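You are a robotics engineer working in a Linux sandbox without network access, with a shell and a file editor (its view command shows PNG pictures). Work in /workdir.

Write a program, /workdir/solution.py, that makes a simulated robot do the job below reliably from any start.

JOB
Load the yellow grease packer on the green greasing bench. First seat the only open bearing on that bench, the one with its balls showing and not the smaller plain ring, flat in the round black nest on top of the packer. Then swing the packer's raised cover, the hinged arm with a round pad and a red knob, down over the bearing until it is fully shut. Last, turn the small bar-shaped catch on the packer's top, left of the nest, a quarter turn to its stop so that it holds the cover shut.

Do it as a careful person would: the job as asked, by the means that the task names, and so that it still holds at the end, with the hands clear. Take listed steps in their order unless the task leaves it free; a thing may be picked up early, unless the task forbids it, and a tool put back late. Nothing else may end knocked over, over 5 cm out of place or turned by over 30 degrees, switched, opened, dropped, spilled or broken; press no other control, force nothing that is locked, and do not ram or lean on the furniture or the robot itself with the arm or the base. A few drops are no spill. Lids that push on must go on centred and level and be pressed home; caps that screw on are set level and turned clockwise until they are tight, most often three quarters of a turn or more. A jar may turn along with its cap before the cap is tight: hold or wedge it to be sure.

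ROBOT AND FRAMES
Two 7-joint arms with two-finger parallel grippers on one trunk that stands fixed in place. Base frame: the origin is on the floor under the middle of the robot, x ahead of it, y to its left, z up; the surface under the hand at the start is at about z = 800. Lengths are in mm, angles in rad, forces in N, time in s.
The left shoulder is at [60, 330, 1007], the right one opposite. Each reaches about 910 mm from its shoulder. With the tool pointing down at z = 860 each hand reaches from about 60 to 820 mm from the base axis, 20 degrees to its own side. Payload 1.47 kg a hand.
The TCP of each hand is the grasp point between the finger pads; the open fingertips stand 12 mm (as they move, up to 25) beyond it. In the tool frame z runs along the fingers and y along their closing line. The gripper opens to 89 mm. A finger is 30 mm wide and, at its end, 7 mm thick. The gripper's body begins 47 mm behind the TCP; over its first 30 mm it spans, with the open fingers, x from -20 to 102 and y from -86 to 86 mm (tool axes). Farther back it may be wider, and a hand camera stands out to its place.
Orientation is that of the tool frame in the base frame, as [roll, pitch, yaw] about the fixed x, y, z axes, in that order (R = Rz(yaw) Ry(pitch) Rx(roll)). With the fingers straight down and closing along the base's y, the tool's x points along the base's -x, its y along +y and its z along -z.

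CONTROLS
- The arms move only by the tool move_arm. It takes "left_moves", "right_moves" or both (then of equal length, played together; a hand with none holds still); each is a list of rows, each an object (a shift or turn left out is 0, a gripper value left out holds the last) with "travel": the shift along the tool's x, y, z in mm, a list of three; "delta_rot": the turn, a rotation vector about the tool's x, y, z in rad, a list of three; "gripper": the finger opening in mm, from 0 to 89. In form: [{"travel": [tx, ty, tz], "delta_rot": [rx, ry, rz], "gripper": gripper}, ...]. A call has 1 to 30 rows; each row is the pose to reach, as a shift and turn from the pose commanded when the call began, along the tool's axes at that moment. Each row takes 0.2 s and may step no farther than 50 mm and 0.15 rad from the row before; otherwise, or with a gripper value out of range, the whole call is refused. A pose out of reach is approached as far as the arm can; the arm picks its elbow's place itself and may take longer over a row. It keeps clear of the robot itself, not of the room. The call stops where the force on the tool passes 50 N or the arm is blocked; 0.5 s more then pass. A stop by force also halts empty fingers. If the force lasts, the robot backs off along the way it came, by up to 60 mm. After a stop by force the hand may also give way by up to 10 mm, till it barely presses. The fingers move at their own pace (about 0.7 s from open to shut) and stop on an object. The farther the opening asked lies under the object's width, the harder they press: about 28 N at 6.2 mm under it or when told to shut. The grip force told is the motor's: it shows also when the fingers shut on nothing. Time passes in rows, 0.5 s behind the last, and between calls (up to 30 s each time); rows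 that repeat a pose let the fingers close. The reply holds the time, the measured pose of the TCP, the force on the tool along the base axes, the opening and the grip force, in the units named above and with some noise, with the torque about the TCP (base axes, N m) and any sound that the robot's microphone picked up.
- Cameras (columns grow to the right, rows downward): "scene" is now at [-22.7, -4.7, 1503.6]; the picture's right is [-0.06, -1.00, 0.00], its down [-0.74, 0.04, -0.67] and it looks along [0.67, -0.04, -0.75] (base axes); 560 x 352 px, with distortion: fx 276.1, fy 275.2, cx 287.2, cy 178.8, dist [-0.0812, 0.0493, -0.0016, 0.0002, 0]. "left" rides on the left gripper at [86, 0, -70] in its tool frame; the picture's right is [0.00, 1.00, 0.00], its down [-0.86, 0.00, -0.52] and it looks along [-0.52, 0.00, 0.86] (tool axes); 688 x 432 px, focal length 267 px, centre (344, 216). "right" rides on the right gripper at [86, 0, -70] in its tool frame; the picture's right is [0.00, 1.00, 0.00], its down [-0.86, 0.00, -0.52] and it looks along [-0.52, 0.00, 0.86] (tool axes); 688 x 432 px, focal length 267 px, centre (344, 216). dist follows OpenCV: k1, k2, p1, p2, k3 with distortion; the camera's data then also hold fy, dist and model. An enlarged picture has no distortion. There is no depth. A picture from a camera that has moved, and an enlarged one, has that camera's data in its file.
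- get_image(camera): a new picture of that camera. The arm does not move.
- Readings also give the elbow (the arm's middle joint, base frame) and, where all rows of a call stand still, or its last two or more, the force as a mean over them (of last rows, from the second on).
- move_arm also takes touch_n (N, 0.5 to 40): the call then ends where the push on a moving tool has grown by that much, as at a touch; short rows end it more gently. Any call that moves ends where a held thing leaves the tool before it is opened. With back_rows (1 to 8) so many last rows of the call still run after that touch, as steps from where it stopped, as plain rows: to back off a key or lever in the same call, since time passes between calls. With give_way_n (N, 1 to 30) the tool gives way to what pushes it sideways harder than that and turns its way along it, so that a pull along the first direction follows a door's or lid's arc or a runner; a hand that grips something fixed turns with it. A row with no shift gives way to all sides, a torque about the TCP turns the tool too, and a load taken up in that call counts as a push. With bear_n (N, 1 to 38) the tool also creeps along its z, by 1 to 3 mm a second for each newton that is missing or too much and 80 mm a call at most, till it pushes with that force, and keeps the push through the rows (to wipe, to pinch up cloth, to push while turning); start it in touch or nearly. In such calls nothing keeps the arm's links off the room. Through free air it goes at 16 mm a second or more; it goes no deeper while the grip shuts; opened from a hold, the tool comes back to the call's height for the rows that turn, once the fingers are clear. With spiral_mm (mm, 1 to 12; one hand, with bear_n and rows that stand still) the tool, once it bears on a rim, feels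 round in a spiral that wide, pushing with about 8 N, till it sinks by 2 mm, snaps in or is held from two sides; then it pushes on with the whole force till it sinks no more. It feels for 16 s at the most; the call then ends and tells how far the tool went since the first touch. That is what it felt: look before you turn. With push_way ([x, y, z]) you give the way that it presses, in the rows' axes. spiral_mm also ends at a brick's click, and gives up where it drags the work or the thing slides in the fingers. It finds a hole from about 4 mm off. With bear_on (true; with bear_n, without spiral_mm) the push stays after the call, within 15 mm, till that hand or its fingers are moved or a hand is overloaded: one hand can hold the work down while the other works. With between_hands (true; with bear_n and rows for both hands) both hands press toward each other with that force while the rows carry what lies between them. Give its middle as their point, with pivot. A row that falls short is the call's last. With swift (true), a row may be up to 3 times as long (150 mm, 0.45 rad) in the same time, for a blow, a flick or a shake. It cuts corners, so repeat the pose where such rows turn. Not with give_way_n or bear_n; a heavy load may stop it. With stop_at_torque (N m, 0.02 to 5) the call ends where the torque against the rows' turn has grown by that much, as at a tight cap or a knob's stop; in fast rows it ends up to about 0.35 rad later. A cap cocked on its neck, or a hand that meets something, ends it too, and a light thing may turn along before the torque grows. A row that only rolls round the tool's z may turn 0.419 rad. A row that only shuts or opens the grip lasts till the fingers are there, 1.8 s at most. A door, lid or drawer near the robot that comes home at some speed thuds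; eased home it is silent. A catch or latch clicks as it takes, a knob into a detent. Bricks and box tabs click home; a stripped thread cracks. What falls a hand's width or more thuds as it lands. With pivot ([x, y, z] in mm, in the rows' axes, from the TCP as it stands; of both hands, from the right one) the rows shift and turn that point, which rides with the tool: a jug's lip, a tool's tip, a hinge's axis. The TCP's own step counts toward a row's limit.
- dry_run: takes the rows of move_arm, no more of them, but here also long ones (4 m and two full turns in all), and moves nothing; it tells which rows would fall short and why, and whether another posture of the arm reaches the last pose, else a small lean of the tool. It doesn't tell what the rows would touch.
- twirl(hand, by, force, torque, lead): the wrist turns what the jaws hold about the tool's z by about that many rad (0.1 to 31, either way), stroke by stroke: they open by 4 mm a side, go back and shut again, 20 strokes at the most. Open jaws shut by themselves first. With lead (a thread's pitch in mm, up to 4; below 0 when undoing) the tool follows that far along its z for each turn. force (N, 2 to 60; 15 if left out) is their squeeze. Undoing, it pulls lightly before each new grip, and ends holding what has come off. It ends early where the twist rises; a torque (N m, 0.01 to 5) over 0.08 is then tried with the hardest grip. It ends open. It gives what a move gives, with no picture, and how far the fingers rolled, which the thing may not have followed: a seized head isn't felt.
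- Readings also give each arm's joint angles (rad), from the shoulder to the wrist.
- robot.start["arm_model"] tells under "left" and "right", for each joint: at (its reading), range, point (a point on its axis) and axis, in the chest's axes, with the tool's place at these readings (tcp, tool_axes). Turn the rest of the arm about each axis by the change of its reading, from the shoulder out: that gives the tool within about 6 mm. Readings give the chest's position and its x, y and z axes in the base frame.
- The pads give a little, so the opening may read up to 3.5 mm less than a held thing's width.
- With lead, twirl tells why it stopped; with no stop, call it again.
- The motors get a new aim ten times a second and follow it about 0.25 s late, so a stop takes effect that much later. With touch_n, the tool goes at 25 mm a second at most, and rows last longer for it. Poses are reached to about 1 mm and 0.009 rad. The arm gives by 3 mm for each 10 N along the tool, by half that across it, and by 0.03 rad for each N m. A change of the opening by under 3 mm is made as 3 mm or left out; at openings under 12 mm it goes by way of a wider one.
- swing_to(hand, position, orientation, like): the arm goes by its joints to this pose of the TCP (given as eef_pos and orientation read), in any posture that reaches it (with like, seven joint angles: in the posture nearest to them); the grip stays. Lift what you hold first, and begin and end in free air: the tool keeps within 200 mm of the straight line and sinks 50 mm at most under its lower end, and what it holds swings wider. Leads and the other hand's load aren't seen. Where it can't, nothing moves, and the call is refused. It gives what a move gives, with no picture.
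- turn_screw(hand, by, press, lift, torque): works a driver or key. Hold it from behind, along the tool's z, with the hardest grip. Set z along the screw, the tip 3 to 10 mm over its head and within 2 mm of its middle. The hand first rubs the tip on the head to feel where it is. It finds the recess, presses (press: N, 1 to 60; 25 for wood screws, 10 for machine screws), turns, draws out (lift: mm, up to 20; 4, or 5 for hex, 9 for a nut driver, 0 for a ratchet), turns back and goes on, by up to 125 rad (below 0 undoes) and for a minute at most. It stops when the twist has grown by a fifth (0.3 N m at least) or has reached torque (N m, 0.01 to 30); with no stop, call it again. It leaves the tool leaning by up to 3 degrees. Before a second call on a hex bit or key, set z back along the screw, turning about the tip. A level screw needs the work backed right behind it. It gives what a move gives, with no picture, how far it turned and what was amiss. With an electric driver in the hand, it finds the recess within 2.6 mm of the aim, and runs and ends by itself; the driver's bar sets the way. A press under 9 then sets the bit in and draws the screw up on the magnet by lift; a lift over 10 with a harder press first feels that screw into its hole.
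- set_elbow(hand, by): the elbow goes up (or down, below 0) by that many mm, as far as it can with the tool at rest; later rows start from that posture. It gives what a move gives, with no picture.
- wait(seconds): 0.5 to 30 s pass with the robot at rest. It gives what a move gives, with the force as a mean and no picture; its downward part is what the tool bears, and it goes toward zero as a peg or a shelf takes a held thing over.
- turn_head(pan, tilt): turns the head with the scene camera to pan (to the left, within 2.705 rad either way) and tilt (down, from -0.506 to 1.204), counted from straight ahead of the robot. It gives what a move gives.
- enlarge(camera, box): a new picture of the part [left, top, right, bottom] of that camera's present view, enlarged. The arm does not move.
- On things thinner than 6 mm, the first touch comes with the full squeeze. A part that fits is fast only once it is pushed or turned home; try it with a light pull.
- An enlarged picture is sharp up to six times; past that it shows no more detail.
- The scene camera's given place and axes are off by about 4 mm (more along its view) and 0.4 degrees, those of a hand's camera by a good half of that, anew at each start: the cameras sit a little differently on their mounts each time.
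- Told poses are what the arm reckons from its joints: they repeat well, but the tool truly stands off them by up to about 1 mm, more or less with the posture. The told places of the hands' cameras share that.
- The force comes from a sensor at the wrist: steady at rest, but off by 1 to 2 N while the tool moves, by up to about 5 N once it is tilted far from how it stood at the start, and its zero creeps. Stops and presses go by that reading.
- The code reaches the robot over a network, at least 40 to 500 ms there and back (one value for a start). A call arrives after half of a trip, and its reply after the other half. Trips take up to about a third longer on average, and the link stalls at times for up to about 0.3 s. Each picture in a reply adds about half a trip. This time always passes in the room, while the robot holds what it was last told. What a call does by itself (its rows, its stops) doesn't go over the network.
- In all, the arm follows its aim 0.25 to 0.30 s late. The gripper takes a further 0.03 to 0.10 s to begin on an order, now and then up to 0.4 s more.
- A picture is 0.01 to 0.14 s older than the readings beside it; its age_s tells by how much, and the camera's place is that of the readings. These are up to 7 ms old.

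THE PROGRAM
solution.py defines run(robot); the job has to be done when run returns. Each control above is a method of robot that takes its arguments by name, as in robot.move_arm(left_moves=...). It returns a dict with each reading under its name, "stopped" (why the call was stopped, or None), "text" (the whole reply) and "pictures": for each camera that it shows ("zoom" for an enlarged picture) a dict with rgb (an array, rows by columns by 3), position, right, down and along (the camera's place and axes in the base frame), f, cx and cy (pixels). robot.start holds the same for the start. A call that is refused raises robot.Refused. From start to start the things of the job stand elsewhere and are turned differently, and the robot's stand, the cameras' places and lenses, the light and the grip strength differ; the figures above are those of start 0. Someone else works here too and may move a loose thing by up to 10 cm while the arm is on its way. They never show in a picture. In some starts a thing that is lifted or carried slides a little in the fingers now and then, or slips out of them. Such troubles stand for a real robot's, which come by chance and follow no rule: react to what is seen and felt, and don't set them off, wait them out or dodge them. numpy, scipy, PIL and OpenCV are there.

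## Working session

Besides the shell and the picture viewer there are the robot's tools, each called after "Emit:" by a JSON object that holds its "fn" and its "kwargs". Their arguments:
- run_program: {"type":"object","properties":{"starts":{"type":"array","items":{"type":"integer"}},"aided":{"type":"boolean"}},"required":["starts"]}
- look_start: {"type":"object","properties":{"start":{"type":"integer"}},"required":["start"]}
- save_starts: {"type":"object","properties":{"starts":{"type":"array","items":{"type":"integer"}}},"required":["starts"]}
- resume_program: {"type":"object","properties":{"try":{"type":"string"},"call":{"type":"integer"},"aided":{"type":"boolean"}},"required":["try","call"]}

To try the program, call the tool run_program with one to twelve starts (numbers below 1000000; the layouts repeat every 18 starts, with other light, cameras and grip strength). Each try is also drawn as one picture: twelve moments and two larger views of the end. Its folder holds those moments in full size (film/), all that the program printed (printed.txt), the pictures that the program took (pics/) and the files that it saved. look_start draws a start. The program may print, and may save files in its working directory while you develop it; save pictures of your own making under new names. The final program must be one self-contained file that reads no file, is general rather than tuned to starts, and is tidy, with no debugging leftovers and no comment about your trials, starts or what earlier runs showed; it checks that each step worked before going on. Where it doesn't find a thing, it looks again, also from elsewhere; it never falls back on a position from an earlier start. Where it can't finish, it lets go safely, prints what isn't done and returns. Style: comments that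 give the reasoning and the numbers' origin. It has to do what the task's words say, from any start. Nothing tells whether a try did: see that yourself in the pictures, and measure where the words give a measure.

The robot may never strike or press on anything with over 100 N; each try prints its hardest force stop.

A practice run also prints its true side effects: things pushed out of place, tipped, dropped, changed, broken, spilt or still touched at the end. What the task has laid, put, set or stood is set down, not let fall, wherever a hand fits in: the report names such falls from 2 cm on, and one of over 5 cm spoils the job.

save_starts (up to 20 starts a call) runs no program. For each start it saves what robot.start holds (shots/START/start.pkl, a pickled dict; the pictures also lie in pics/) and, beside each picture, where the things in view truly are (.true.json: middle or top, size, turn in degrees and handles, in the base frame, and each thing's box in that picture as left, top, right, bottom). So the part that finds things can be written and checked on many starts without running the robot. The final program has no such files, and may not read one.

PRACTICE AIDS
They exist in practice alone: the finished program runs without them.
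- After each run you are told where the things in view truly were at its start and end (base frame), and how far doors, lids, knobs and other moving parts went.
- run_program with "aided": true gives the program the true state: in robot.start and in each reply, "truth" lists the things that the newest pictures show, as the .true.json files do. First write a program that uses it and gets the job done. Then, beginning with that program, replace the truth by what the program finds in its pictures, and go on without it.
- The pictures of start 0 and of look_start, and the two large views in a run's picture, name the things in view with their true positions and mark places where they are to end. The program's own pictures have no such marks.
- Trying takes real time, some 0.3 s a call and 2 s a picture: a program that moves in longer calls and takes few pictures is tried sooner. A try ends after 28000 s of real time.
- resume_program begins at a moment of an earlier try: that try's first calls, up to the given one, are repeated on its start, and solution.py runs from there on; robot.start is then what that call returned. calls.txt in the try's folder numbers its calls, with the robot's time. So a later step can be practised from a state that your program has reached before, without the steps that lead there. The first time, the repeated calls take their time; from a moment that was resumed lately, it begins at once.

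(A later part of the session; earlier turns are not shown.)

```bash
cd /workdir && ls && wc -l dev/src.py && sed -n 1,450p dev/src.py
```

```text
dev
pics
runs
shots
solution.py
start0
883 dev/src.py
from collections import namedtuple
from contextlib import suppress
from itertools import product

import cv2
import numpy as np
from scipy.optimize import least_squares
from scipy.spatial.transform import Rotation

UP = np.array([0.0, 0.0, 1.0])
BENCH = 800.0

BEARING_R, BEARING_H = 31.0, 16.0
BEARING_EDGES = ((15.6, -0.6), (19.8, 0.6), (26.6, -0.6), (30.4, 0.6))
RING_R = 21.0

NEST_R, NEST_FLOOR, NEST_RIM = 43.0, 68.0, 76.0
HINGE = np.array([113.0, 0.0, 98.0])
RAISED = np.radians(95)
KNOB, KNOB_END, ARM_END = (183, 28), (183, 46), (178, 2)
CATCH = (-35.0, 53.0, 152.0)
FIXTURES = {
    "plate": (-86, 186, -176, 106, 0, 5),
    "body": (-64, 161, -84, 81, 0, 60),
    "nest": (-43, 43, -43, 43, 0, 76),
    "catch post": (-42, -28, 46, 60, 60, 110),
    "catch bar": (-83, -24, 46, 60, 110, 118),
    "catch wing": (-52, -18, 48, 58, 118, 144),
    "cover": (105, 182, -32, 32, 60, 296),
    "pipe": (45, 85, -90, -38, 0, 125),
    "pump": (10, 95, -160, -88, 0, 142),
    "cartridge": (105, 170, -158, -92, 0, 175),
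    "lever": (-15, 65, -192, -158, 0, 345),
    "freezer": (-90, 280, 223, 680, 0, 365),
    "freezer front foot": (-32, -5, 193, 225, 0, 30),
    "freezer back foot": (200, 230, 193, 225, 0, 30),
    "freezer switch": (-120, -88, 243, 287, 178, 222),
    "freezer handle": (-143, -88, 333, 357, 115, 268),
    "dispenser": (-20, 130, -450, -300, 0, 290),
    "balance": (-110, 280, -800, -500, 0, 340),
}
SHUT_COVER = (-83, 125, -32, 32, 60, 144)
LANE_Y = 150.0
AISLE_X = -270.0

OPEN, HOLD = 76.0, 50.0
SEAT_YAW = -0.22
WIDE, AMPLE, TIGHT = 35.0, 15.0, 5.0
GIVE = 0.15

Face = namedtuple("Face", "centre normal")
Plan = namedtuple("Plan", "kind hand stops")


class Mishap(Exception):
    pass


def vec(*values):
    return np.array(values, float)


def unit(v):
    return v / np.linalg.norm(v)


def turn(axis, angle):
    x, y, z = axis
    k = np.array([[0, -z, y], [z, 0, -x], [-y, x, 0]])
    return np.eye(3) + np.sin(angle) * k + (1 - np.cos(angle)) * k @ k


def slope(face):
    return np.hypot(*face.normal[:2])


def settled(face, doubt):
    if face.centre[2] < BENCH + BEARING_H + doubt and slope(face) < 0.12:
        return Face(vec(*face.centre[:2], BENCH + BEARING_H), UP)
    return face


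# ---------------------------------------------------------------- Seeing

class Picture:
    def __init__(self, data):
        self.rgb = np.asarray(data["rgb"], np.float32)
        self.eye = np.array(data["position"], float)
        self.axes = np.array([data["right"], data["down"], data["along"]], float)
        self.focal = vec(data["f"], data.get("fy", data["f"]))
        self.middle = vec(data["cx"], data["cy"])
        self.dist = data.get("dist", (0, 0, 0, 0, 0))

    def pixel(self, points):
        seen = (points - self.eye) @ self.axes.T
        x, y = np.moveaxis(seen[..., :2] / np.maximum(seen[..., 2:], 1.0), -1, 0).clip(-3, 3)
        k1, k2, p1, p2, k3 = self.dist
        r2 = x * x + y * y
        gain = 1 + r2 * (k1 + r2 * (k2 + r2 * k3))
        bent = np.stack([x * gain + 2 * p1 * x * y + p2 * (r2 + 2 * x * x),
                         y * gain + 2 * p2 * x * y + p1 * (r2 + 2 * y * y)], -1)
        return self.middle + self.focal * bent

    def scale(self, point):
        return self.focal[0] / max((point - self.eye) @ self.axes[2], 50)

    def box(self, point, half):
        size = vec(*self.rgb.shape[1::-1])
        reach = size / 2 * np.clip(2 * half * self.scale(point) / size[1], 1 / 6, 0.9)
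        middle = np.clip(self.pixel(point), reach, size - reach)
        return np.r_[middle - reach, middle + reach].round().astype(int).tolist()

    def colours(self, points, blur=0.0):
        sigma = blur * self.scale(points.reshape(-1, 3).mean(0))
        rgb = cv2.GaussianBlur(self.rgb, (0, 0), sigma) if sigma > 0.4 else self.rgb
        at = (self.pixel(points) - 0.5).astype(np.float32).reshape(-1, points.shape[-2], 2)
        found = cv2.remap(rgb, at, None, cv2.INTER_LINEAR, borderValue=(np.nan,) * 3)
        return found.reshape(points.shape)


def basis(normal):
    first = unit(np.cross((0, 1, 0), normal))
    return first, np.cross(normal, first)


def grid(centre, half_x, half_y, pitch, normal=UP):
    first, second = basis(normal)
    a, b = (np.arange(-(half // pitch), half // pitch + 1) * pitch for half in (half_x, half_y))
    return centre + a[:, None, None] * first + b[None, :, None] * second


def band(low, high, pitch):
    a = np.arange(-(high // pitch) - 1, high // pitch + 2) * pitch
    place = a[:, None] + 1j * a[None, :]
    weight = np.clip(np.minimum(np.abs(place) - low, high - np.abs(place)) / pitch + 0.5, 0, 1)
    return (weight / weight.sum()).astype(np.float32), np.angle(place).astype(np.float32)


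def summed(image, kernel):
    return cv2.filter2D(image.astype(np.float32), -1, kernel, borderType=cv2.BORDER_CONSTANT)


def peak(score, points):
    at = np.unravel_index(np.argmax(score), score.shape)
    return score[at], points[at]


def ring_scores(picture, points):
    pitch = np.linalg.norm(points[0, 1] - points[0, 0])
    view = np.sqrt(picture.colours(points, 0.4 * pitch))
    across, along = np.gradient(view, axis=(0, 1))
    strength = (across ** 2 + along ** 2).sum(2) + 0.15
    cosine = np.nan_to_num((across ** 2 - along ** 2).sum(2) / strength)
    sine = np.nan_to_num(2 * (across * along).sum(2) / strength)
    scores = []
    for (low, _), (high, _) in (BEARING_EDGES[:2], BEARING_EDGES[2:]):
        weight, angle = band(low - 1.5 * pitch, high + 1.5 * pitch, pitch)
        scores.append(summed(cosine, weight * np.cos(2 * angle)) + summed(sine, weight * np.sin(2 * angle)))
    return scores


def any_edge(colours):
    return np.linalg.norm(np.gradient(np.sqrt(colours), axis=-2), axis=-1)


def yellowness(colours):
    red, green, blue = np.moveaxis(colours, -1, 0)
    return (np.minimum(red, 1.3 * green) - blue) / (red + blue + 30)


def into_yellow(colours):
    return np.gradient(yellowness(colours), axis=-1)


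def fit_circles(picture, face, edges, reaches, strength, level=False):
    angles = np.linspace(0, 2 * np.pi, 90, endpoint=False)
    radii, chamfers = np.array(edges, float).T[..., None]
    blur = max(0.25, 0.6 / picture.scale(face.centre))
    for reach in reaches:
        first, second = basis(face.normal)
        outward = np.outer(np.cos(angles), first) + np.outer(np.sin(angles), second)
        sight = picture.eye - face.centre - radii[..., None] * outward
        facing = np.sign(chamfers) * (sight * outward).sum(2) / np.maximum(sight @ face.normal, 1)
        spread = chamfers * np.clip(1 + facing, 0, 3) / 2
        steps = np.linspace(-reach, reach, 41)
        points = face.centre + ((radii + spread)[..., None] + steps)[..., None] * outward[:, None]
        edge = np.nan_to_num(strength(picture.colours(points, blur)))
        best, height = edge.argmax(2), edge.max(2)
        found = np.nonzero((best > 0) & (best < 40) & (height > 0.25 * np.median(height)))
        if len(found[0]) < best.size / 3:
            return face, 0.0
        rays = points[(*found, best[found])] - picture.eye
        wanted, doubt = (radii + spread)[found], 0.25 + np.abs(spread[found])

        def moved(change):
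            tilt = 0 if level else (change[3] * first + change[4] * second) / BEARING_R
            return Face(face.centre + change[:3], unit(face.normal + tilt))

        def misses(change):
            centre, normal = moved(change)
            hits = picture.eye + rays * ((centre - picture.eye) @ normal / (rays @ normal))[:, None]
            return (np.linalg.norm(hits - centre, axis=1) - wanted) / doubt

        result = least_squares(misses, np.zeros(3 if level else 5), loss="cauchy", f_scale=0.8 * reach, max_nfev=30)
        face = moved(result.x)
    return face, np.sum(np.abs(result.fun) < 1.6) / best.size


def find_bearing(picture, around):
    def spot(centre, normal):
        points = grid(centre, BEARING_R + 22, BEARING_R + 22, 1.2, normal)
        score, place = peak(np.minimum(*ring_scores(picture, points)), points)
        return score, Face(place, normal)

    def fit(start):
        return fit_circles(picture, start, BEARING_EDGES, (2.2, 2.2, 1.6, 1.6), any_edge)

    _, start = spot(*around)
    face, share = fit(start)
    if share < 0.78:
        sight = unit(start.centre - picture.eye)
        normals = [UP] + [turn(turn(UP, way)[0], tilt) @ UP for tilt in (0.2, 0.4) for way in np.arange(8) * np.pi / 4]
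        spots = [spot(start.centre + depth * sight, normal) for depth in (-7, 0, 7) for normal in normals]
        for _, start in sorted(spots, key=lambda spot: -spot[0])[:8]:
            face, share = max((face, share), fit(start), key=lambda fit: fit[1])
            if share >= 0.78:
                break
    return face if share > 0.64 else None


def spot_nest(picture, around, half_x, half_y, pitch):
    points = grid(vec(around[0], around[1], BENCH + NEST_RIM - 4), half_x, half_y, pitch)
    view = np.nan_to_num(picture.colours(points, 0.3 * pitch))
    yellow = yellowness(view) > 0.25
    if not yellow.any():
        return None
    black = ~yellow & (view.max(2) < 0.6 * np.median(view[yellow].max(1)))
    score, place = peak(summed(yellow, band(NEST_R + 7, NEST_R + 23, pitch)[0])
                        * summed(black, band(-9, NEST_R - 1, pitch)[0]), points)
    return place + 4 * UP if score > 0.45 else None


def plate_heading(picture, nest, around, spread):
    foot = vec(nest[0], nest[1], BENCH + 2)
    depths, places = np.arange(-100, -70, 0.5), np.linspace(-165, 95, 66)
    headings, scores = around + np.linspace(-spread, spread, 61), []
    for heading in headings:
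        ahead, left, _ = turn(UP, heading).T
        colours = picture.colours(foot + depths[:, None, None] * ahead + places[:, None] * left)
        green = np.nan_to_num(colours[..., 1] - colours[..., 0]).clip(0, None).mean(1)
        scores.append((green[:-5] - green[5:]).max())
    return headings[np.argmax(scores)]


def is_red(picture, point):
    facing = unit(picture.eye - point)
    red, green, blue = np.moveaxis(picture.colours(grid(point, 14, 14, 2, facing)), -1, 0)
    return np.mean(red > 1.8 * np.maximum(green, blue) + 5) > 0.1


# ---------------------------------------------------------------- Moving

class Pose(namedtuple("Pose", "p yaw lean")):
    @property
    def axes(self):
        return turn(UP, self.yaw) @ turn((0, 1, 0), -self.lean) @ np.diag([-1.0, 1.0, -1.0])

    def shifted(self, by):
        return self._replace(p=self.p + by)

    def backed(self, by):
        return self.shifted(-by * self.axes[:, 2])

    def at_height(self, z):
        return self.shifted((z - self.p[2]) * UP)

    def carry(self, balls):
        return np.c_[self.p + balls[:, :3] @ self.axes.T, balls[:, 3]]


def holding(point, at, yaw, lean):
    pose = Pose(at, yaw, lean)
    return pose.shifted(-pose.axes @ point)


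def between(a, b, step):
    count = max(np.linalg.norm(b.p - a.p) / step, np.hypot(b.yaw - a.yaw, b.lean - a.lean) / 0.12, 1)
    shares = np.linspace(0, 1, int(np.ceil(count)) + 1)[1:]
    return [Pose(*(u + s * (v - u) for u, v in zip(a, b))) for s in shares]


def tip_length(opening):
    return np.interp(opening, [0, 22, 40, 58, 68, 76, 89], [25, 25.3, 24.5, 22, 19.6, 17.1, 12.6])


def hand_balls(opening):
    tip, half = tip_length(opening), opening / 2
    balls = [(91, 0, -79, 21), (68, 0, -97, 10), (50, 0, -110, 10)]
    balls += [(-46, 0, z, 21) for z in (-90, -106)]
    balls += [(0, 0, z, 42) for z in (-165, -195, -220)] + [(0, -48, -165, 12)]
    for s in (-1, 1):
        balls += [(x, s * (half + 3.5), tip - 3.5, 3.5) for x in (-11.5, 0, 11.5)]
        balls += [(x, s * (half + 7), tip - d, 7) for x in (-9, 9) for d in (16, 27, 38)]
        balls += [(0, s * (half + y), tip - d, 10) for y, d in ((13, 49), (24, 62), (35, 75))]
        balls += [(0, s * y, -67, 20) for y in (12, 36)] + [(x, s * 36, -95, 18) for x in (-16, 16)]
        balls += [(0, s * 18, z, 39) for z in (-108, -135)]
    return np.array(balls, float)


def bearing_balls(face):
    first, second = basis(face.normal)
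    radius = BEARING_H / 2
    middle = face.centre - radius * face.normal
    return np.array([(*(middle + (BEARING_R - radius) * (np.cos(a) * first + np.sin(a) * second)), radius)
                     for a in np.arange(12) * np.pi / 6])


class Packer:
    def __init__(self, nest, yaw):
        self.boxes = dict(FIXTURES)
        self.stand(nest, yaw)

    def stand(self, nest, yaw):
        self.origin, self.yaw, self.axes = vec(nest[0], nest[1], BENCH), yaw, turn(UP, yaw)

    def place(self, *local):
        return self.origin + self.axes @ local

    def local(self, points):
        return (points - self.origin) @ self.axes

    def on_cover(self, part, angle):
        return self.place(*(HINGE + turn((0, 1, 0), angle) @ (-part[0], 0, part[1])))

    def note_ring(self, centre):
        x, y, _ = self.local(centre)
        self.boxes["ring"] = (x - RING_R, x + RING_R, y - RING_R, y + RING_R, 0, BEARING_H)

    def is_free(self, points):
        local = self.local(points)[..., None, :]
        boxes = np.array(list(FIXTURES.values()))
        return ~((local > boxes[:, ::2]) & (local < boxes[:, 1::2])).all(-1).any(-1)

    def clearance(self, balls, ignore=()):
        boxes = np.array([box for name, box in self.boxes.items() if not name.startswith(ignore)], float)
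        p = self.local(balls[:, :3])[:, None]
        return (np.linalg.norm(p - np.clip(p, boxes[:, ::2], boxes[:, 1::2]), axis=2) - balls[:, 3:]).min()


class Hand:
    def __init__(self, robot, side):
        self.robot, self.side, self.sign = robot, side, 1 if side == "left" else -1
        model, chest = robot.start["arm_model"][side], np.array(robot.start["chest position"])
        self.rest, self.limits = np.array(model["at"]), np.array(model["range"])
        self.joint_points = np.array(model["point"]) + chest
        self.joint_axes = np.array([unit(np.array(axis, float)) for axis in model["axis"]])
        self.rest_tcp, self.rest_axes = np.array(model["tcp"]) + chest, np.array(model["tool_axes"]).T
        self.home = Pose(vec(270, self.sign * 420, 1180), self.sign * 0.9, 0.0)
        self.load = None
        self.note(robot.start, 0.0)
        self.mount = Picture(robot.start["pictures"][side])
        self.mount.eye, self.mount.axes = self.to_tool(self.mount.eye), self.mount.axes @ self.axes

    def note(self, reply, yaw):
        self.axes = Rotation.from_euler("xyz", reply[f"{self.side}_orientation"]).as_matrix()
        closing = np.arctan2(-self.axes[0, 1], self.axes[1, 1])
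        yaw += (closing - yaw + np.pi) % (2 * np.pi) - np.pi
        lean = np.arctan2(-self.axes[2, 0], -self.axes[2, 2])
        self.pose = Pose(np.array(reply[f"{self.side}_eef_pos"], float), yaw, lean)
        self.joints = np.array(reply[f"{self.side}_joint angles"], float)
        self.opening = reply[f"{self.side}_gripper_width"]
        self.force = np.array(reply.get(f"{self.side}_mean force", reply[f"{self.side}_contact_force"]), float)
        self.twist = reply[f"{self.side}_ft_torque"][2]

    def to_tool(self, point):
        return (point - self.pose.p) @ self.axes

    def to_base(self, point):
        return self.pose.p + self.axes @ point

    def picture(self, point=None, half=0):
        if point is None:
            return Picture(self.robot.get_image(camera=self.side)["pictures"][self.side])
        box = self.mount.box(self.to_tool(point), half)
        return Picture(self.robot.enlarge(camera=self.side, box=box)["pictures"]["zoom"])

    def shape(self, opening):
        balls = hand_balls(opening)
        return balls if self.load is None else np.vstack([balls, bearing_balls(self.load)])

    def forward(self, joints):
        rot, shift, points, spins = np.eye(3), np.zeros(3), [], []
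        for point, axis, angle in zip(self.joint_points, self.joint_axes, joints - self.rest):
            points.append(rot @ point + shift)
            spins.append(rot @ axis)
            own = turn(axis, angle)
            shift, rot = shift + rot @ (point - own @ point), rot @ own
        return rot @ self.rest_tcp + shift, rot @ self.rest_axes, np.array(points), np.array(spins)

    def solve(self, joints, pose):
        goal, free = pose.axes, np.ones(7)
        for _ in range(15):
            tcp, axes, points, spins = self.forward(joints)
            error = np.r_[(pose.p - tcp) / 300, np.cross(axes.T, goal.T).sum(0) / 2]
            if np.abs(error).max() < 3e-3:
                easy = np.linalg.norm(points[4] - points[0]) < 638 and abs(spins[3][2]) < 0.6 and joints[5] > 0.25
                return joints if easy else None
            jacobian = np.vstack([np.cross(spins, tcp - points).T / 300, spins.T]) * free
            wanted = joints + jacobian.T @ np.linalg.solve(jacobian @ jacobian.T + 1e-3 * np.eye(6), error)
            joints = wanted.clip(self.limits[:, 0] + 0.04, self.limits[:, 1] - 0.04)
            free *= joints == wanted
        return None

    def arm_balls(self, joints):
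        _, _, points, spins = self.forward(joints)
        wrist, flange = points[4], points[6]
        fore = spins[4] * np.sign(spins[4] @ (points[3] - wrist))
        crown = flange + (wrist - flange) @ spins[6] * spins[6]
        balls = [(*(wrist + d * fore), 58) for d in range(0, 350, 50)]
        balls += [(*(wrist + d * fore + s * spins[5]), 50) for d in (0, 55, 110) for s in (-50, 50)]
        return np.array(balls + [(*crown, 56), (*((crown + wrist) / 2), 56)])

    def room(self, packer, start, stops, shape, ignore):
        (pose, joints), least = start, WIDE
        for stop in stops:
            for row in between(pose, stop, 20):
                joints = self.solve(joints, row)
                if joints is None:
                    return 0.0, None
                least = min(least, packer.clearance(np.vstack([row.carry(shape), self.arm_balls(joints)]), ignore))
                if least <= 0:
                    return 0.0, None
            pose = stop
        return least, (pose, joints)

    def play(self, poses, grip=None, **options):
        for first in range(0, len(poses), 24):
            batch = poses[first:first + 24]
            rows = [{"travel": self.to_tool(pose.p).tolist(),
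                     "delta_rot": Rotation.from_matrix(self.axes.T @ pose.axes).as_rotvec().tolist()}
                    for pose in batch]
            if grip is not None:
                rows[0]["gripper"] = float(grip)
            reply = self.robot.move_arm(**{f"{self.side}_moves": rows}, **options)
            self.note(reply, (self.pose.yaw + batch[-1].yaw) / 2)
            if self.load is not None and (self.opening < HOLD + 4 or "left the" in (reply["stopped"] or "")):
                self.load = None
                raise Mishap("the bearing slipped out of the fingers")
            if reply["stopped"]:
                return True
```

```bash
cd /workdir && sed -n 450,900p dev/src.py
```

```text
                return True
            if np.linalg.norm(self.pose.p - batch[-1].p) > 10:
                raise Mishap(f"the {self.side} arm fell short of its goal")
        return False

    def feel(self, goal, force, step):
        return self.play(between(self.pose, goal, step), touch_n=force)

    def move(self, *stops, grip=None):
        poses, last = [], self.pose
        for stop in stops:
            if poses:
                poses.append(last)
            poses += between(last, stop, 35 if self.load is None else 25)
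            last = stop
        if self.play(poses, grip):
            raise Mishap(f"the {self.side} arm was stopped on its way")

    def grip(self, opening):
        rows = [{"gripper": float(opening)}] * 3
        self.note(self.robot.move_arm(**{f"{self.side}_moves": rows}), self.pose.yaw)

    def is_home(self):
        return np.linalg.norm(self.pose.p - self.home.p) < 20

    def look_at_load(self):
        expected = Face(self.to_base(self.load.centre), self.axes @ self.load.normal)
        face = find_bearing(self.picture(expected.centre, 48), expected)
        if face is not None:
            self.load = Face(self.to_tool(face.centre), face.normal @ self.axes)
        return face

    def underside(self):
        centre, normal = self.load
        return centre - BEARING_H * normal, np.arctan2(-normal[0], -normal[2])

    def let_go(self):
        self.load = None
        self.grip(OPEN)


# ---------------------------------------------------------------- The job

class Job:
    def __init__(self, robot):
        self.robot = robot
        self.left, self.right = self.hands = Hand(robot, "left"), Hand(robot, "right")
        self.packer = self.seater = self.nest = None
        self.catch_turned = 0.0

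    def route(self, hand, stops, opening, ignore=()):
        packer, shape = self.packer, hand.shape(opening)

        def side_step(pose):
            x, y, z = packer.local(pose.p)
            return [pose.shifted(packer.axes @ (-10, -25, 0))] if np.hypot(x, y) < 20 and z < 170 else []

        def in_aisle(pose):
            return pose.shifted(min(0, AISLE_X - packer.local(pose.p)[0]) * packer.axes[:, 0])

        leaving, entering = side_step(hand.pose), side_step(stops[0])
        ends = [[hand.pose, *leaving][-1], [*entering, stops[0]][0]]
        high = [pose.at_height(max(pose.p[2], min(end.p[2] for end in ends) + 75)) for pose in ends]
        wanted = WIDE if hand.load is None else AMPLE
        enough = 0.8 * min(wanted, *(packer.clearance(pose.carry(shape), ignore) for pose in (hand.pose, stops[0])))
        best, best_way, arrival = 0.0, None, None
        for middle in ([], [*map(in_aisle, ends)], high, [high[0], *map(in_aisle, high), high[1]]):
            way = [*leaving, *middle, *entering]
            room, end = hand.room(packer, (hand.pose, hand.joints), [*way, stops[0]], shape, ignore)
            if room > best + 1:
                best, best_way, arrival = room, way, end
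            if best > max(enough, TIGHT):
                break
        if arrival is not None:
            best = min(best, hand.room(packer, arrival, stops[1:], shape, ignore)[0])
        return best, best_way

    def can(self, hand, stops, opening, ignore=()):
        return self.route(hand, stops, opening, ignore)[0] > TIGHT

    def travel(self, hand, goal, opening=None, ignore=()):
        for other in self.hands:
            if other is not hand and goal is not hand.home:
                self.park(other)
        _, way = self.route(hand, [goal], hand.opening if opening is None else opening, ignore)
        if way is None:
            raise Mishap(f"the {hand.side} arm has no clear way")
        hand.move(*way, goal, grip=opening)

    def park(self, hand):
        if self.packer is not None and not hand.is_home():
            self.travel(hand, hand.home)

    def head_view(self, pan):
        self.robot.turn_head(pan=pan, tilt=0.87 + 0.16 * abs(pan))
        return Picture(self.robot.get_image(camera="scene")["pictures"]["scene"])

    def find_packer(self):
        for hand in self.hands:
            hand.move(hand.home)
        for pan in (0.0, 0.5, -0.5):
            picture = self.head_view(pan)
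            nest = spot_nest(picture, (600, 0), 400, 550, 3.0)
            if nest is not None:
                heading = plate_heading(picture, nest, 0.0, 0.7)
                self.packer = Packer(nest, plate_heading(picture, nest, heading, 0.05))
                return
        raise Mishap("the packer is not to be seen")

    def over_nest(self, height, x=0, y=0):
        return Pose(self.packer.place(x, y, height), self.packer.yaw + SEAT_YAW, 0.0)

    def measure_nest(self, bearing):
        packer = self.packer
        able = [hand for hand in self.hands if self.can(hand, [self.over_nest(135)], OPEN)]
        if not able:
            raise Mishap("neither hand reaches the nest")
        hand = min(able, key=lambda hand: np.linalg.norm(hand.joint_points[0] - bearing.centre))
        self.travel(hand, self.over_nest(195, -50, -25), OPEN)
        picture = hand.picture()
        nest = spot_nest(picture, packer.origin, 110, 110, 1.5)
        if nest is not None:
            rim, share = fit_circles(picture, Face(nest, UP), [(NEST_R, 0)], (7, 3, 1.5), into_yellow, level=True)
        if nest is None or share < 0.4:
            raise Mishap("the hand's camera doesn't show the nest")
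        packer.stand(rim.centre, plate_heading(picture, rim.centre, packer.yaw, 0.04))
        self.travel(hand, self.over_nest(135))
        rim, share = fit_circles(hand.picture(rim.centre, 55), rim, [(NEST_R, 0)], (4, 2, 1.2), into_yellow, level=True)
        if share < 0.4:
            raise Mishap("the nest's rim is not clear in the picture")
        packer.stand(rim.centre, packer.yaw)
        self.seater, self.nest = hand, rim.centre

    def find_ring(self, picture, points, bearing):
        inner, outer = ring_scores(picture, points)
        apart = np.linalg.norm((points - bearing.centre)[..., :2], axis=2) > BEARING_R + RING_R - 8
        score, place = peak((inner - np.abs(outer) / 2) * (apart & self.packer.is_free(points)), points)
        if score > 0.3 and place[2] < BENCH + 30:
            self.packer.note_ring(place)

    def views(self):
        for pan, place in ((0.0, (-50, -25)), (0.5, (-220, 200)), (-0.5, (-220, -200))):
            for hand in self.hands:
                self.park(hand)
            yield "scene", self.head_view(pan)
            pose = self.over_nest(195, *place)
            for hand in self.by_preference():
                if self.can(hand, [pose], OPEN):
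                    self.travel(hand, pose, OPEN)
                    yield hand.side, hand.picture()
                    break

    def by_preference(self):
        return sorted(self.hands, key=lambda hand: hand is not self.seater)

    def locate(self, camera, picture, grids):
        spots = []
        for points in grids:
            score = np.minimum(*ring_scores(picture, points)) * self.packer.is_free(points)
            for _ in range(3):
                spots.append(peak(score, points))
                score[np.linalg.norm(points - spots[-1][1], axis=2) < BEARING_R] = -1
        for _, place in sorted(spots, key=lambda spot: -spot[0])[:4]:
            zoom = self.robot.enlarge(camera=camera, box=picture.box(place, 55))["pictures"]["zoom"]
            bearing = find_bearing(Picture(zoom), Face(place, UP))
            if bearing is not None:
                self.find_ring(picture, grids[0], bearing)
                return bearing
        return None

    def search(self):
        bench = grid(self.packer.place(-100, 0, BEARING_H), 340, 650, 2.5)
        top = grid(self.packer.place(20, 0, NEST_RIM + 8), 140, 140, 2.5)
        for camera, picture in self.views():
            bearing = self.locate(camera, picture, (bench, top))
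            if bearing is not None:
                return settled(bearing, 22)
        raise Mishap("the open bearing is not to be seen")

    def grasps(self, bearing):
        for hand, lean, angle in product(self.hands, (0.0, 0.2, 0.4, 0.6), np.arange(-0.9, 2.41, 0.15)):
            yaw = hand.sign * angle
            kind = "seat" if hand is self.seater and lean == 0 else "relay"
            pose = holding((15 * lean, 0, 21.5), bearing.centre - 8.5 * UP, self.packer.yaw + yaw, lean)
            cost = 25 * (kind == "relay") + 5 * (hand is not self.seater) + 10 * lean + 3 * abs(yaw - SEAT_YAW)
            cost += 100 * abs(bearing.normal @ pose.axes[:, 1])
            yield cost, Plan(kind, hand, [pose.backed(90), pose.backed(30), pose])

    def slides(self, bearing):
        x, _, z = self.packer.local(bearing.centre)
        for end in (-150, -130, -110, -90, -70):
            path = [bearing.centre, self.packer.place(max(x - 15, end), LANE_Y, z), self.packer.place(end, LANE_Y, z)]
            swept = [bearing_balls(Face(p, UP)) for p in np.linspace(*path[1:], 12)]
            if end > x - 30 or self.packer.clearance(np.vstack(swept)) < TIGHT:
                continue
            for hand, lean, yaw in product(self.hands, (0.4, 0.5), np.arange(-0.3, 1.0, 0.1)):
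                poses = [holding((10, 0, 25), p - 4.5 * UP, self.packer.yaw + yaw, lean) for p in path]
                yield 60 + end / 10, Plan("slide", hand, [poses[0].backed(90), poses[0].backed(30), *poses])

    def plan(self, bearing):
        ignore = ("plate",) if bearing.centre[2] < BENCH + 40 else ("plate", "body", "nest")
        ranked = []
        for cost, plan in (*self.grasps(bearing), *self.slides(bearing)):
            shape = hand_balls(0 if plan.kind == "slide" else OPEN)
            room = self.packer.clearance(np.vstack([pose.carry(shape) for pose in plan.stops]), ignore)
            if room > TIGHT:
                ranked.append((cost - 2 * min(room, AMPLE), plan))
        for _, plan in sorted(ranked, key=lambda option: option[0]):
            if self.can(plan.hand, plan.stops, 0 if plan.kind == "slide" else OPEN, ignore):
                return plan, ignore
        raise Mishap("no hand can get at the bearing")

    def advance(self, bearing):
        plan, ignore = self.plan(bearing)
        hand, (far, near, *work) = plan.hand, plan.stops
        self.travel(hand, far, 0 if plan.kind == "slide" else OPEN, ignore)
        seen = self.locate(hand.side, hand.picture(), [grid(bearing.centre, 165, 165, 1.5)])
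        if seen is None:
            raise Mishap("the bearing is no longer where it was")
        seen = settled(seen, 9)
        shift = seen.centre - bearing.centre
        shape = hand.shape(hand.opening)
        if np.linalg.norm(shift) > 15 or self.packer.clearance(work[0].shifted(shift).carry(shape), ignore) < TIGHT:
            return seen
        hand.move(near.shifted(shift))
        close = find_bearing(hand.picture(seen.centre, 55), seen) or seen
        if self.is_seated(close):
            return close
        bias = (self.nest[2] - BENCH - NEST_RIM) * UP * (hand is self.seater)
        close = settled(close._replace(centre=close.centre - bias), 7)
        goal = work[0].shifted(close.centre - bearing.centre)
        moved = np.linalg.norm((close.centre - seen.centre)[:2]) > 6
        if moved or (hand.feel(goal, 5, 5) and hand.pose.p[2] > goal.p[2] + 3):
            hand.move(far)
            return close
        if plan.kind == "slide":
            return self.slide(hand, close, [pose.at_height(hand.pose.p[2]) for pose in work[1:]])
        self.pick_up(hand, close)
        return self.seat(hand) if plan.kind == "seat" else self.set_down(hand)

    def slide(self, hand, bearing, stops):
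        start = hand.pose.p
        for stop in stops:
            if hand.feel(stop, 10, 5):
                break
        way = hand.pose.p - start
        hand.move(hand.pose.shifted(25 * UP), hand.pose.shifted(25 * UP).backed(60))
        return Face(bearing.centre + way * (1 - 9 / max(np.linalg.norm(way), 9)), UP)

    def pick_up(self, hand, bearing):
        hand.grip(HOLD)
        if not 2 * BEARING_R - 7 < hand.opening < 2 * BEARING_R + 4:
            raise Mishap("the fingers missed the bearing")
        hand.load = Face(hand.to_tool(bearing.centre) * (1, 0, 1), bearing.normal @ hand.axes)
        hand.move(hand.pose.backed(32))

    def set_down(self, hand):
        hand.look_at_load()
        foot, level = hand.underside()
        spots = [self.packer.place(x, y, 0) for x, y in product((-230, -310), (0, 90, -90, 180))]
        turns = (self.packer.yaw + SEAT_YAW, level), (hand.pose.yaw, level), (hand.pose.yaw, hand.pose.lean)
        for spot, (yaw, lean) in product(spots, turns):
            down = holding(foot, spot, yaw, lean)
            free = self.packer.clearance(np.array([(*spot, BEARING_R + 40)])) > 0
            if free and self.can(hand, [down.shifted(28 * UP), down], OPEN):
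                self.travel(hand, down.shifted(28 * UP))
                break
        hand.feel(hand.pose.shifted((BENCH - 10 - hand.to_base(foot)[2]) * UP), 3, 3)
        bearing = Face(hand.to_base(hand.load.centre), UP)
        hand.let_go()
        hand.move(hand.pose.backed(90))
        return settled(bearing, 15)

    def is_seated(self, face, proud=2.5):
        offset = face.centre - self.nest - (NEST_FLOOR + BEARING_H - NEST_RIM) * UP
        return np.hypot(*offset[:2]) < 4 and offset[2] < proud and slope(face) < 0.06

    def seat(self, hand):
        packer, yaw = self.packer, self.packer.yaw + SEAT_YAW
        aside = turn(UP, yaw)[:, 1]
        foot, _ = hand.underside()
        if hand.to_base(foot)[2] < BENCH + 50:
            self.travel(hand, holding(foot, packer.place(-120, -35, 30), yaw, 0.0))
            hand.move(holding(foot, packer.place(-120, -35, NEST_RIM + 18), yaw, 0.0))
        self.travel(hand, holding(foot, self.nest + 18 * UP, yaw, 0.0))
        for offset in (0.0, 1.1, -1.1, 2.2, -2.2):
            seen = hand.look_at_load()
            foot, level = hand.underside()
            if not seen or abs(level) > 0.13 or abs(foot[0]) > 10 or foot[2] < tip_length(hand.opening) + 3:
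                break
            self.tilt_in(hand, self.nest + offset * aside, yaw)
            seen = hand.look_at_load()
            if seen and self.is_seated(seen, proud=5):
                hand.let_go()
                hand.move(self.over_nest(135))
                seen = find_bearing(hand.picture(self.nest, 60), seen)
                if seen is None:
                    raise Mishap("the bearing is not to be seen in the nest")
                return seen
            hand.move(hand.pose.shifted(20 * UP))
        return self.set_down(hand)

    def tilt_in(self, hand, target, yaw):
        ahead = turn(UP, yaw)[:, 0]
        foot, level = hand.underside()
        tipped = level + 0.16
        for _ in range(2):
            hand.move(holding(foot, target + 3 * ahead + 8 * UP, yaw, tipped))
        hand.feel(holding(foot, target + 3 * ahead + 1.8 * UP, yaw, tipped), 2.5, 1.5)
        hand.feel(hand.pose.shifted(-6 * ahead), 3, 0.5)
        edge = foot + BEARING_R * unit(np.cross(hand.load.normal, (0, 1, 0))) + 2 * hand.load.normal
        at = hand.to_base(edge) - 0.6 * ahead
        hand.play([holding(edge, at, yaw, lean) for lean in np.linspace(tipped, level, 9)[1:]], touch_n=8)
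        hand.feel(hand.pose.shifted(-9 * UP), 7, 1.5)

    def load_bearing(self):
        bearing = self.search()
        if self.seater is None:
            self.measure_nest(bearing)
        for _ in range(8):
            bearing = self.advance(bearing)
            if self.is_seated(bearing):
                return
        raise Mishap("the bearing would not go into the nest")

    def swing_cover(self):
        packer, ignore = self.packer, ("cover", "nest", "body")
        angles = np.r_[np.linspace(RAISED, 0.3, 20), np.linspace(0.285, -0.08, 24)]
        for top, hand in product((0.6, 0.7, 0.8, 0.9), self.by_preference()):
            arc = [holding((0, 0, 19), packer.on_cover(ARM_END, angle), packer.yaw, 0.2 + (top - 0.2) * angle / RAISED)
                   for angle in angles]
            if self.can(hand, [arc[0].backed(70), *arc], 32, ignore):
                break
        else:
            raise Mishap("neither hand reaches the cover")
        self.travel(hand, arc[0].backed(70), 45)
        if hand.feel(arc[0], 5, 5):
            raise Mishap("the fingers ran into the cover")
        hand.grip(45)
        free = hand.force
        hand.grip(19)
        if not 20 < hand.opening < 28:
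            raise Mishap("the fingers missed the cover")
        aside = packer.axes[:, 1]
        shift = (hand.pose.p - arc[0].p + GIVE * (hand.force - free)) @ aside * aside
        arc = [pose.shifted(shift) for pose in arc]
        packer.boxes["cover, shut"] = SHUT_COVER
        if not hand.play(arc[:20]):
            hand.play([pose.shifted(hand.pose.p - arc[19].p) for pose in arc[20:]], touch_n=7)
        hand.grip(32)
        hand.move(hand.pose.backed(110))

    def check_cover(self):
        packer = self.packer
        knob = Pose(packer.on_cover(KNOB_END, 0) + tip_length(0) * UP, packer.yaw, 0.0)
        hand = min(self.hands, key=lambda hand: np.linalg.norm(hand.pose.p - knob.p))
        self.travel(hand, knob.backed(30), 0)
        shut = is_red(hand.picture(), packer.on_cover(KNOB, 0))
        shut = shut and hand.feel(knob.backed(-14), 4, 3) and hand.pose.p[2] < knob.p[2] + 2
        hand.move(knob.backed(45))
        if not shut:
            raise Mishap("the cover is not fully shut")
        del packer.boxes["cover"]

    def shut_cover(self):
        try:
            self.swing_cover()
        except Mishap:
            self.recover()
        self.check_cover()

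    def turn_catch(self):
        for hand, yaw in ((self.left, 0.0), (self.right, -np.pi), (self.right, 0.0), (self.left, np.pi)):
            zero = self.packer.yaw + yaw
            start = Pose(self.packer.place(*CATCH), zero + self.catch_turned, 0.0)
            if self.can(hand, [start.backed(45), start, start._replace(yaw=zero + 1.75)], 30, ("catch", "cover")):
                break
        else:
            raise Mishap("neither hand reaches the catch")
        self.travel(hand, start.backed(45), 30)
        if hand.feel(start, 5, 5):
            raise Mishap("the fingers landed on the catch")
        hand.grip(30)
        force, twist = hand.force, hand.twist
        hand.grip(3)
        if not 6 < hand.opening < 12:
            raise Mishap("the fingers missed the catch")
        stopped = False
        for angle in (0.4, 0.8, 1.2, 1.5, 1.6, 1.64, 1.68):
            if angle > self.catch_turned and not stopped:
                axis = hand.pose.p + GIVE * (hand.force - force) * (1, 1, 0)
                poses = [Pose(axis, yaw, 0.0) for yaw in np.linspace(hand.pose.yaw, zero + angle, 6)[1:]]
                stopped = hand.play(poses, stop_at_torque=0.3) or twist - hand.twist > 0.3
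                self.catch_turned = min(hand.pose.yaw - zero, np.pi / 2)
        if not stopped or self.catch_turned < np.pi / 2 - 0.03:
            raise Mishap("the catch did not come to its stop")
        hand.grip(26)
        hand.move(hand.pose.backed(60))

    def recover(self):
        for hand in self.hands:
            with suppress(Mishap):
                if hand.load is not None:
                    hand.move(hand.pose.backed(15))
                    self.set_down(hand)
            with suppress(Mishap):
                if hand.load is None and not hand.is_home():
                    if hand.opening > 4:
                        hand.grip(min(hand.opening + 18, OPEN))
                    hand.move(hand.pose.backed(60))

    def attempt(self, step, tries):
        for left in reversed(range(tries)):
            try:
                return step()
            except Mishap:
                self.recover()
                if not left:
                    raise


def run(robot):
    job = Job(robot)
    steps = [("finding the packer", job.find_packer, 2), ("seating the bearing", job.load_bearing, 6),
             ("shutting the cover", job.shut_cover, 3), ("turning the catch", job.turn_catch, 3)]
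    try:
        while steps:
            job.attempt(*steps[0][1:])
            steps.pop(0)
    except (Mishap, robot.Refused) as why:
        print(f"Not done: {', '.join(step[0] for step in steps)} ({why}).")
    for hand in job.hands:
        with suppress(Mishap, robot.Refused):
            job.park(hand)
```

```bash
cd /workdir && for f in wrap.py ed.py sum.py resume.py offline.py tilt.py mont.py; do echo "=== $f"; cat dev/$f; done; ls dev runs
```

```text
=== wrap.py


# ---- development logging
import time as _time
np.set_printoptions(suppress=True, precision=1, linewidth=220)
_S = {"truth": {}, "t": 0}
import builtins as _b
_LOG = open("log.txt", "w")
def print(*a, **k):
    _b.print(*a, file=_LOG, flush=True)
    if isinstance(a[0], str) and a[0].startswith(("!", "Not done", "END", "X")): _b.print(*a)
class _Robot:
    def __init__(self, r): self._r = r; self.start = r.start; self.Refused = r.Refused; self._n = 0; self._eat(r.start)
    def _eat(self, rep):
        _S["t"] = rep.get("t", _S["t"])
        for t in rep.get("truth") or []:
            if t["name"] == "open bearing" and t["centre"][1] < -850: continue
            _S["truth"][t["name"]] = t
    def __getattr__(self, name):
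        f = getattr(self._r, name)
        def g(**k):
            rep = f(**k); self._n += 1; _S["n"] = self._n; self._eat(rep); _S["rep"] = rep
            if name == "move_arm" and not _S.get("quiet"):
                s = "left" if "left_moves" in k else "right"
                o = {a: b for a, b in k.items() if "moves" not in a}
                ex = {a: b for a, b in rep.items() if "heard" in a or "reach" in a}
                print(f"   #{self._n} t{rep['t']:.1f} {s[0]} n{len(k[s+'_moves'])}", np.array(rep[s+"_eef_pos"]), np.array(rep[s+"_orientation"][1:]).round(2).tolist(), "F", np.array(rep[s+"_contact_force"]), "w", rep[s+"_gripper_width"], "j3,7", rep[s+"_joint angles"][2], rep[s+"_joint angles"][6], o or "", (rep["stopped"] or "")[:130], ex or "")
            return rep
        return g
def _tb():
    t = _S["truth"].get("open bearing")
    return (np.array(t["centre"]), t["tilt"]) if t else (None, None)
_fb = find_bearing
_fc = fit_circles
def fit_circles(*a, **k):
    r = _fc(*a, **k); _S.setdefault("shares", []).append(round(float(r[1]), 2)); return r
def find_bearing(picture, around):
    _S["shares"] = []
    f = _fb(picture, around); c, tilt = _tb()
    _S.setdefault('set', []).append((picture, around, c, tilt)); import pickle; pickle.dump([(dict(vars(p), rgb=p.rgb.astype(np.uint8)), tuple(a), c, t) for p, a, c, t in _S['set']], open('looks.pkl', 'wb'))
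    if _S.get("quiet"): return f
    if f is None: print(f"V #{_S['n']} bearing NONE around", around.centre, _S["shares"], "truth", c, tilt)
    else: print(f"V #{_S['n']} bearing", f.centre, "n", f.normal[:2].round(3).tolist(), _S["shares"], "d%.0f" % np.linalg.norm(picture.eye - f.centre), "err", None if c is None else f.centre - 8 * f.normal - c, "tilt", tilt)
    return f
def _trace(name):
    f = getattr(Job, name)
    def g(self, *a, **k):
        t0 = _time.process_time(); _S["shares"] = []
        if name not in ("plan", "find_ring"): print(f"> {name} #{_S.get('n')} t{_S['t']:.0f}")
        try: r = f(self, *a, **k)
        except Mishap as e:
            print(f"! {name}: {e}"); raise
        if name == "plan": print(f"P {r[0].kind} {r[0].hand.side} yaw {r[0].stops[2].yaw:.2f} lean {r[0].stops[2].lean:.2f}", self.packer.local(r[0].stops[2].p), f"cpu {_time.process_time()-t0:.1f}")
        if name == "find_ring" and "ring" in self.packer.boxes: print("R ring", np.array(self.packer.boxes["ring"])[[0, 2]] + RING_R)
        if name in ("find_packer", "measure_nest"):
            t = _S["truth"].get("grease packer nest")
            n = self.nest if name == "measure_nest" else self.packer.origin + 76 * UP
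            print("N", name, n, f"yaw {np.degrees(self.packer.yaw):.2f}", _S["shares"], "err", None if t is None else n - t["top"] - 8 * UP)
        return r
    setattr(Job, name, g)
for _n in "find_packer measure_nest search plan find_ring advance slide pick_up set_down seat tilt_in recover swing_cover check_cover turn_catch".split(): _trace(_n)
_run = run
def run(robot):
    _run(_Robot(robot)); print("END t", _S["t"])
=== ed.py
class Ed:
    def __init__(s,f): s.f=f; s.s=open(f).read()
    def rep(s,a,b,n=1):
        assert s.s.count(a)==n,(a,s.s.count(a)); s.s=s.s.replace(a,b)
    def cut(s,a,b,new):
        i=s.s.index(a); j=s.s.index(b,i) if b else len(s.s); s.s=s.s[:i]+new+s.s[j:]
    def save(s): open(s.f,'w').write(s.s)
=== sum.py
import sys,glob,re
for d in sorted(glob.glob(f'/workdir/runs/{sys.argv[1]}_start*'),key=lambda d:int(d.split('start')[1])):
    L=open(d+'/log.txt').read().split('\n')
    steps=[]
    for l in L:
        if l.startswith('P '): steps.append('['+' '.join(l.split()[1:7]).replace('yaw ','').replace('lean ','')+']')
        elif l.startswith('> ') and l.split()[1] in('search','tilt_in','set_down','slide','swing_cover','turn_catch','recover'): steps.append(l.split()[1][:6])
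        elif l.startswith('!'): steps.append('<'+l[2:]+'>')
        elif 'NONE' in l: steps.append('none')
        elif 'heard' in l: steps.append(re.search(r"'heard': '([^']*)'",l).group(1).upper())
        elif l.startswith(('END','Not')): steps.append(l)
    print(d.split('/')[-1],' '.join(steps))
=== resume.py

import pickle as _pickle
def _resume(robot, no, nest, yaw, seater=None):
    now = robot.start; start = _pickle.load(open(f"/workdir/shots/{no}/start.pkl", "rb"))
    robot = _Robot(robot); robot.start = start
    job = Job(robot); job.packer = Packer(nest, yaw); job.nest = np.array(nest, float)
    rep = robot.wait(seconds=0.5)
    for h in job.hands: h.note(rep, 0.0)
    job.seater = getattr(job, seater) if seater else None
    return job
=== offline.py
import pickle, json, time, glob
exec(open('/workdir/dev/src.py').read())
np.set_printoptions(suppress=True, precision=1, linewidth=200)
class Fake:
    def __init__(s,i): s.start=pickle.load(open(f'/workdir/shots/{i}/start.pkl','rb'))
def goto(h,*stops):
    for st in stops:
        for row in between(h.pose,st,20):
            j=h.solve(h.joints,row); assert j is not None,row
            h.joints=j
        h.pose=st; h.axes=st.axes
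def setup(i):
    job=Job(Fake(i)); T=[]
    for f in glob.glob(f'/workdir/shots/{i}/pics/*.true.json'): T+=json.load(open(f))['things']
    N=np.array([t for t in T if t['name']=='grease packer nest'][0]['top'])
    B=np.array([t for t in T if t['name']=='open bearing'][0]['centre'])
    job.packer=Packer(N,0.0)
    for h in job.hands: goto(h,h.home)
    return job,N,Face(B+8*UP,UP)
def worst(job,h,stops,opening,ignore=()):
    pose,j=h.pose,h.joints; out=(1e9,)
    for st in stops:
        for row in between(pose,st,20):
            j2=h.solve(j,row)
            if j2 is None: return ('noik',row,j.round(2).tolist())
            j=j2
            for kind,balls in (('hand',row.carry(h.shape(opening))),('arm',h.arm_balls(j))):
                for name,b in job.packer.boxes.items():
                    if name.startswith(ignore): continue
                    p=job.packer.local(balls[:,:3]); b=np.array(b,float)
                    g=np.linalg.norm(p-np.clip(p,b[::2],b[1::2]),axis=1)-balls[:,3]
                    if g.min()<out[0]: out=(round(g.min(),1),name,kind,int(g.argmin()),row.p.round())
        pose=st
    return out
=== tilt.py
import sys,glob,re
for d in sum((sorted(glob.glob(f'/workdir/runs/{a}_start*'),key=lambda d:int(d.split('start')[1])) for a in sys.argv[1:]),[]):
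    L=open(d+'/log.txt').read().split('\n')
    n=[l for l in L if l.startswith('N measure')]
    num=lambda s:[float(x) for x in re.findall(r'-?\d+\.?\d*',s)]
    for i,l in enumerate(L):
        if l.startswith('> tilt_in'):
            ne=num(n[-1].split('err')[1]) if 'None' not in n[-1] else [0,0,0]
            v=L[i-1]; ve=num(v.split('err')[1].split('tilt')[0]) if 'None' not in v else [0,0,0]
            rows=L[i+1:i+7]; P=[num(re.search(r'\[(.*?)\]',r).group(1)) for r in rows if r.startswith('   #')]
            if len(P)<6: print(d.split('/')[-1],'cut'); continue
            st=''.join('T' if 'stopped' in r else '-' for r in rows[2:])
            F=[num(re.search(r'F \[(.*?)\]',r).group(1)) for r in rows]
            a=L[i+7]
            print(d.split('/')[-1][:13].ljust(13),'rel err',[round(x-y,1) for x,y in zip(ve,ne)],st,'slid %.1f'%(P[2][0]-P[3][0]),'down %.1f'%(P[4][2]-P[5][2]),'F',F[3],F[4],'->',re.search(r'n \[.*?\]',a).group(0) if 'NONE' not in a else 'none',a.split('tilt')[-1])
=== mont.py
import sys, numpy as np
from PIL import Image, ImageDraw
out=sys.argv[1]; cols=int(sys.argv[2]); fs=sys.argv[3:]
ims=[Image.open(f).convert('RGB') for f in fs]
W=max(i.width for i in ims); H=max(i.height for i in ims)
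rows=(len(ims)+cols-1)//cols
M=Image.new('RGB',(W*cols,H*rows))
for k,(i,f) in enumerate(zip(ims,fs)):
    ImageDraw.Draw(i).text((4,4),'/'.join(f.split('/')[-3::2]),fill=(255,0,255))
    M.paste(i,(W*(k%cols),H*(k//cols)))
M.save(out)
dev:
base.py
ed.py
exp_catch.py
exp_cover.py
exp_seat.py
exp_x.py
geo.py
layouts.py
model.py
mont.py
motion.py
offline.py
resume.py
src.py
src_v1.py
sum.py
t_fit.py
t_head.py
tilt.py
vision.py
wrap.py

runs:
002_start0
003_start7
004_start0
005_start0
006_start0
007_start0
008_start8
009_start8
010_start0
011_start0
012_start0
013_start0
013_start15
013_start7
014_start0
014_start11
014_start3
014_start8
015_start15
016_start15
017_start15
018_start1
018_start15
019_start15
020_start0
020_start16
020_start2
020_start5
020_start6
020_start7
021_start3
021_start4
021_start5
021_start6
021_start8
021_start9
022_start10
022_start11
022_start12
022_start13
022_start14
022_start17
023_start5
```

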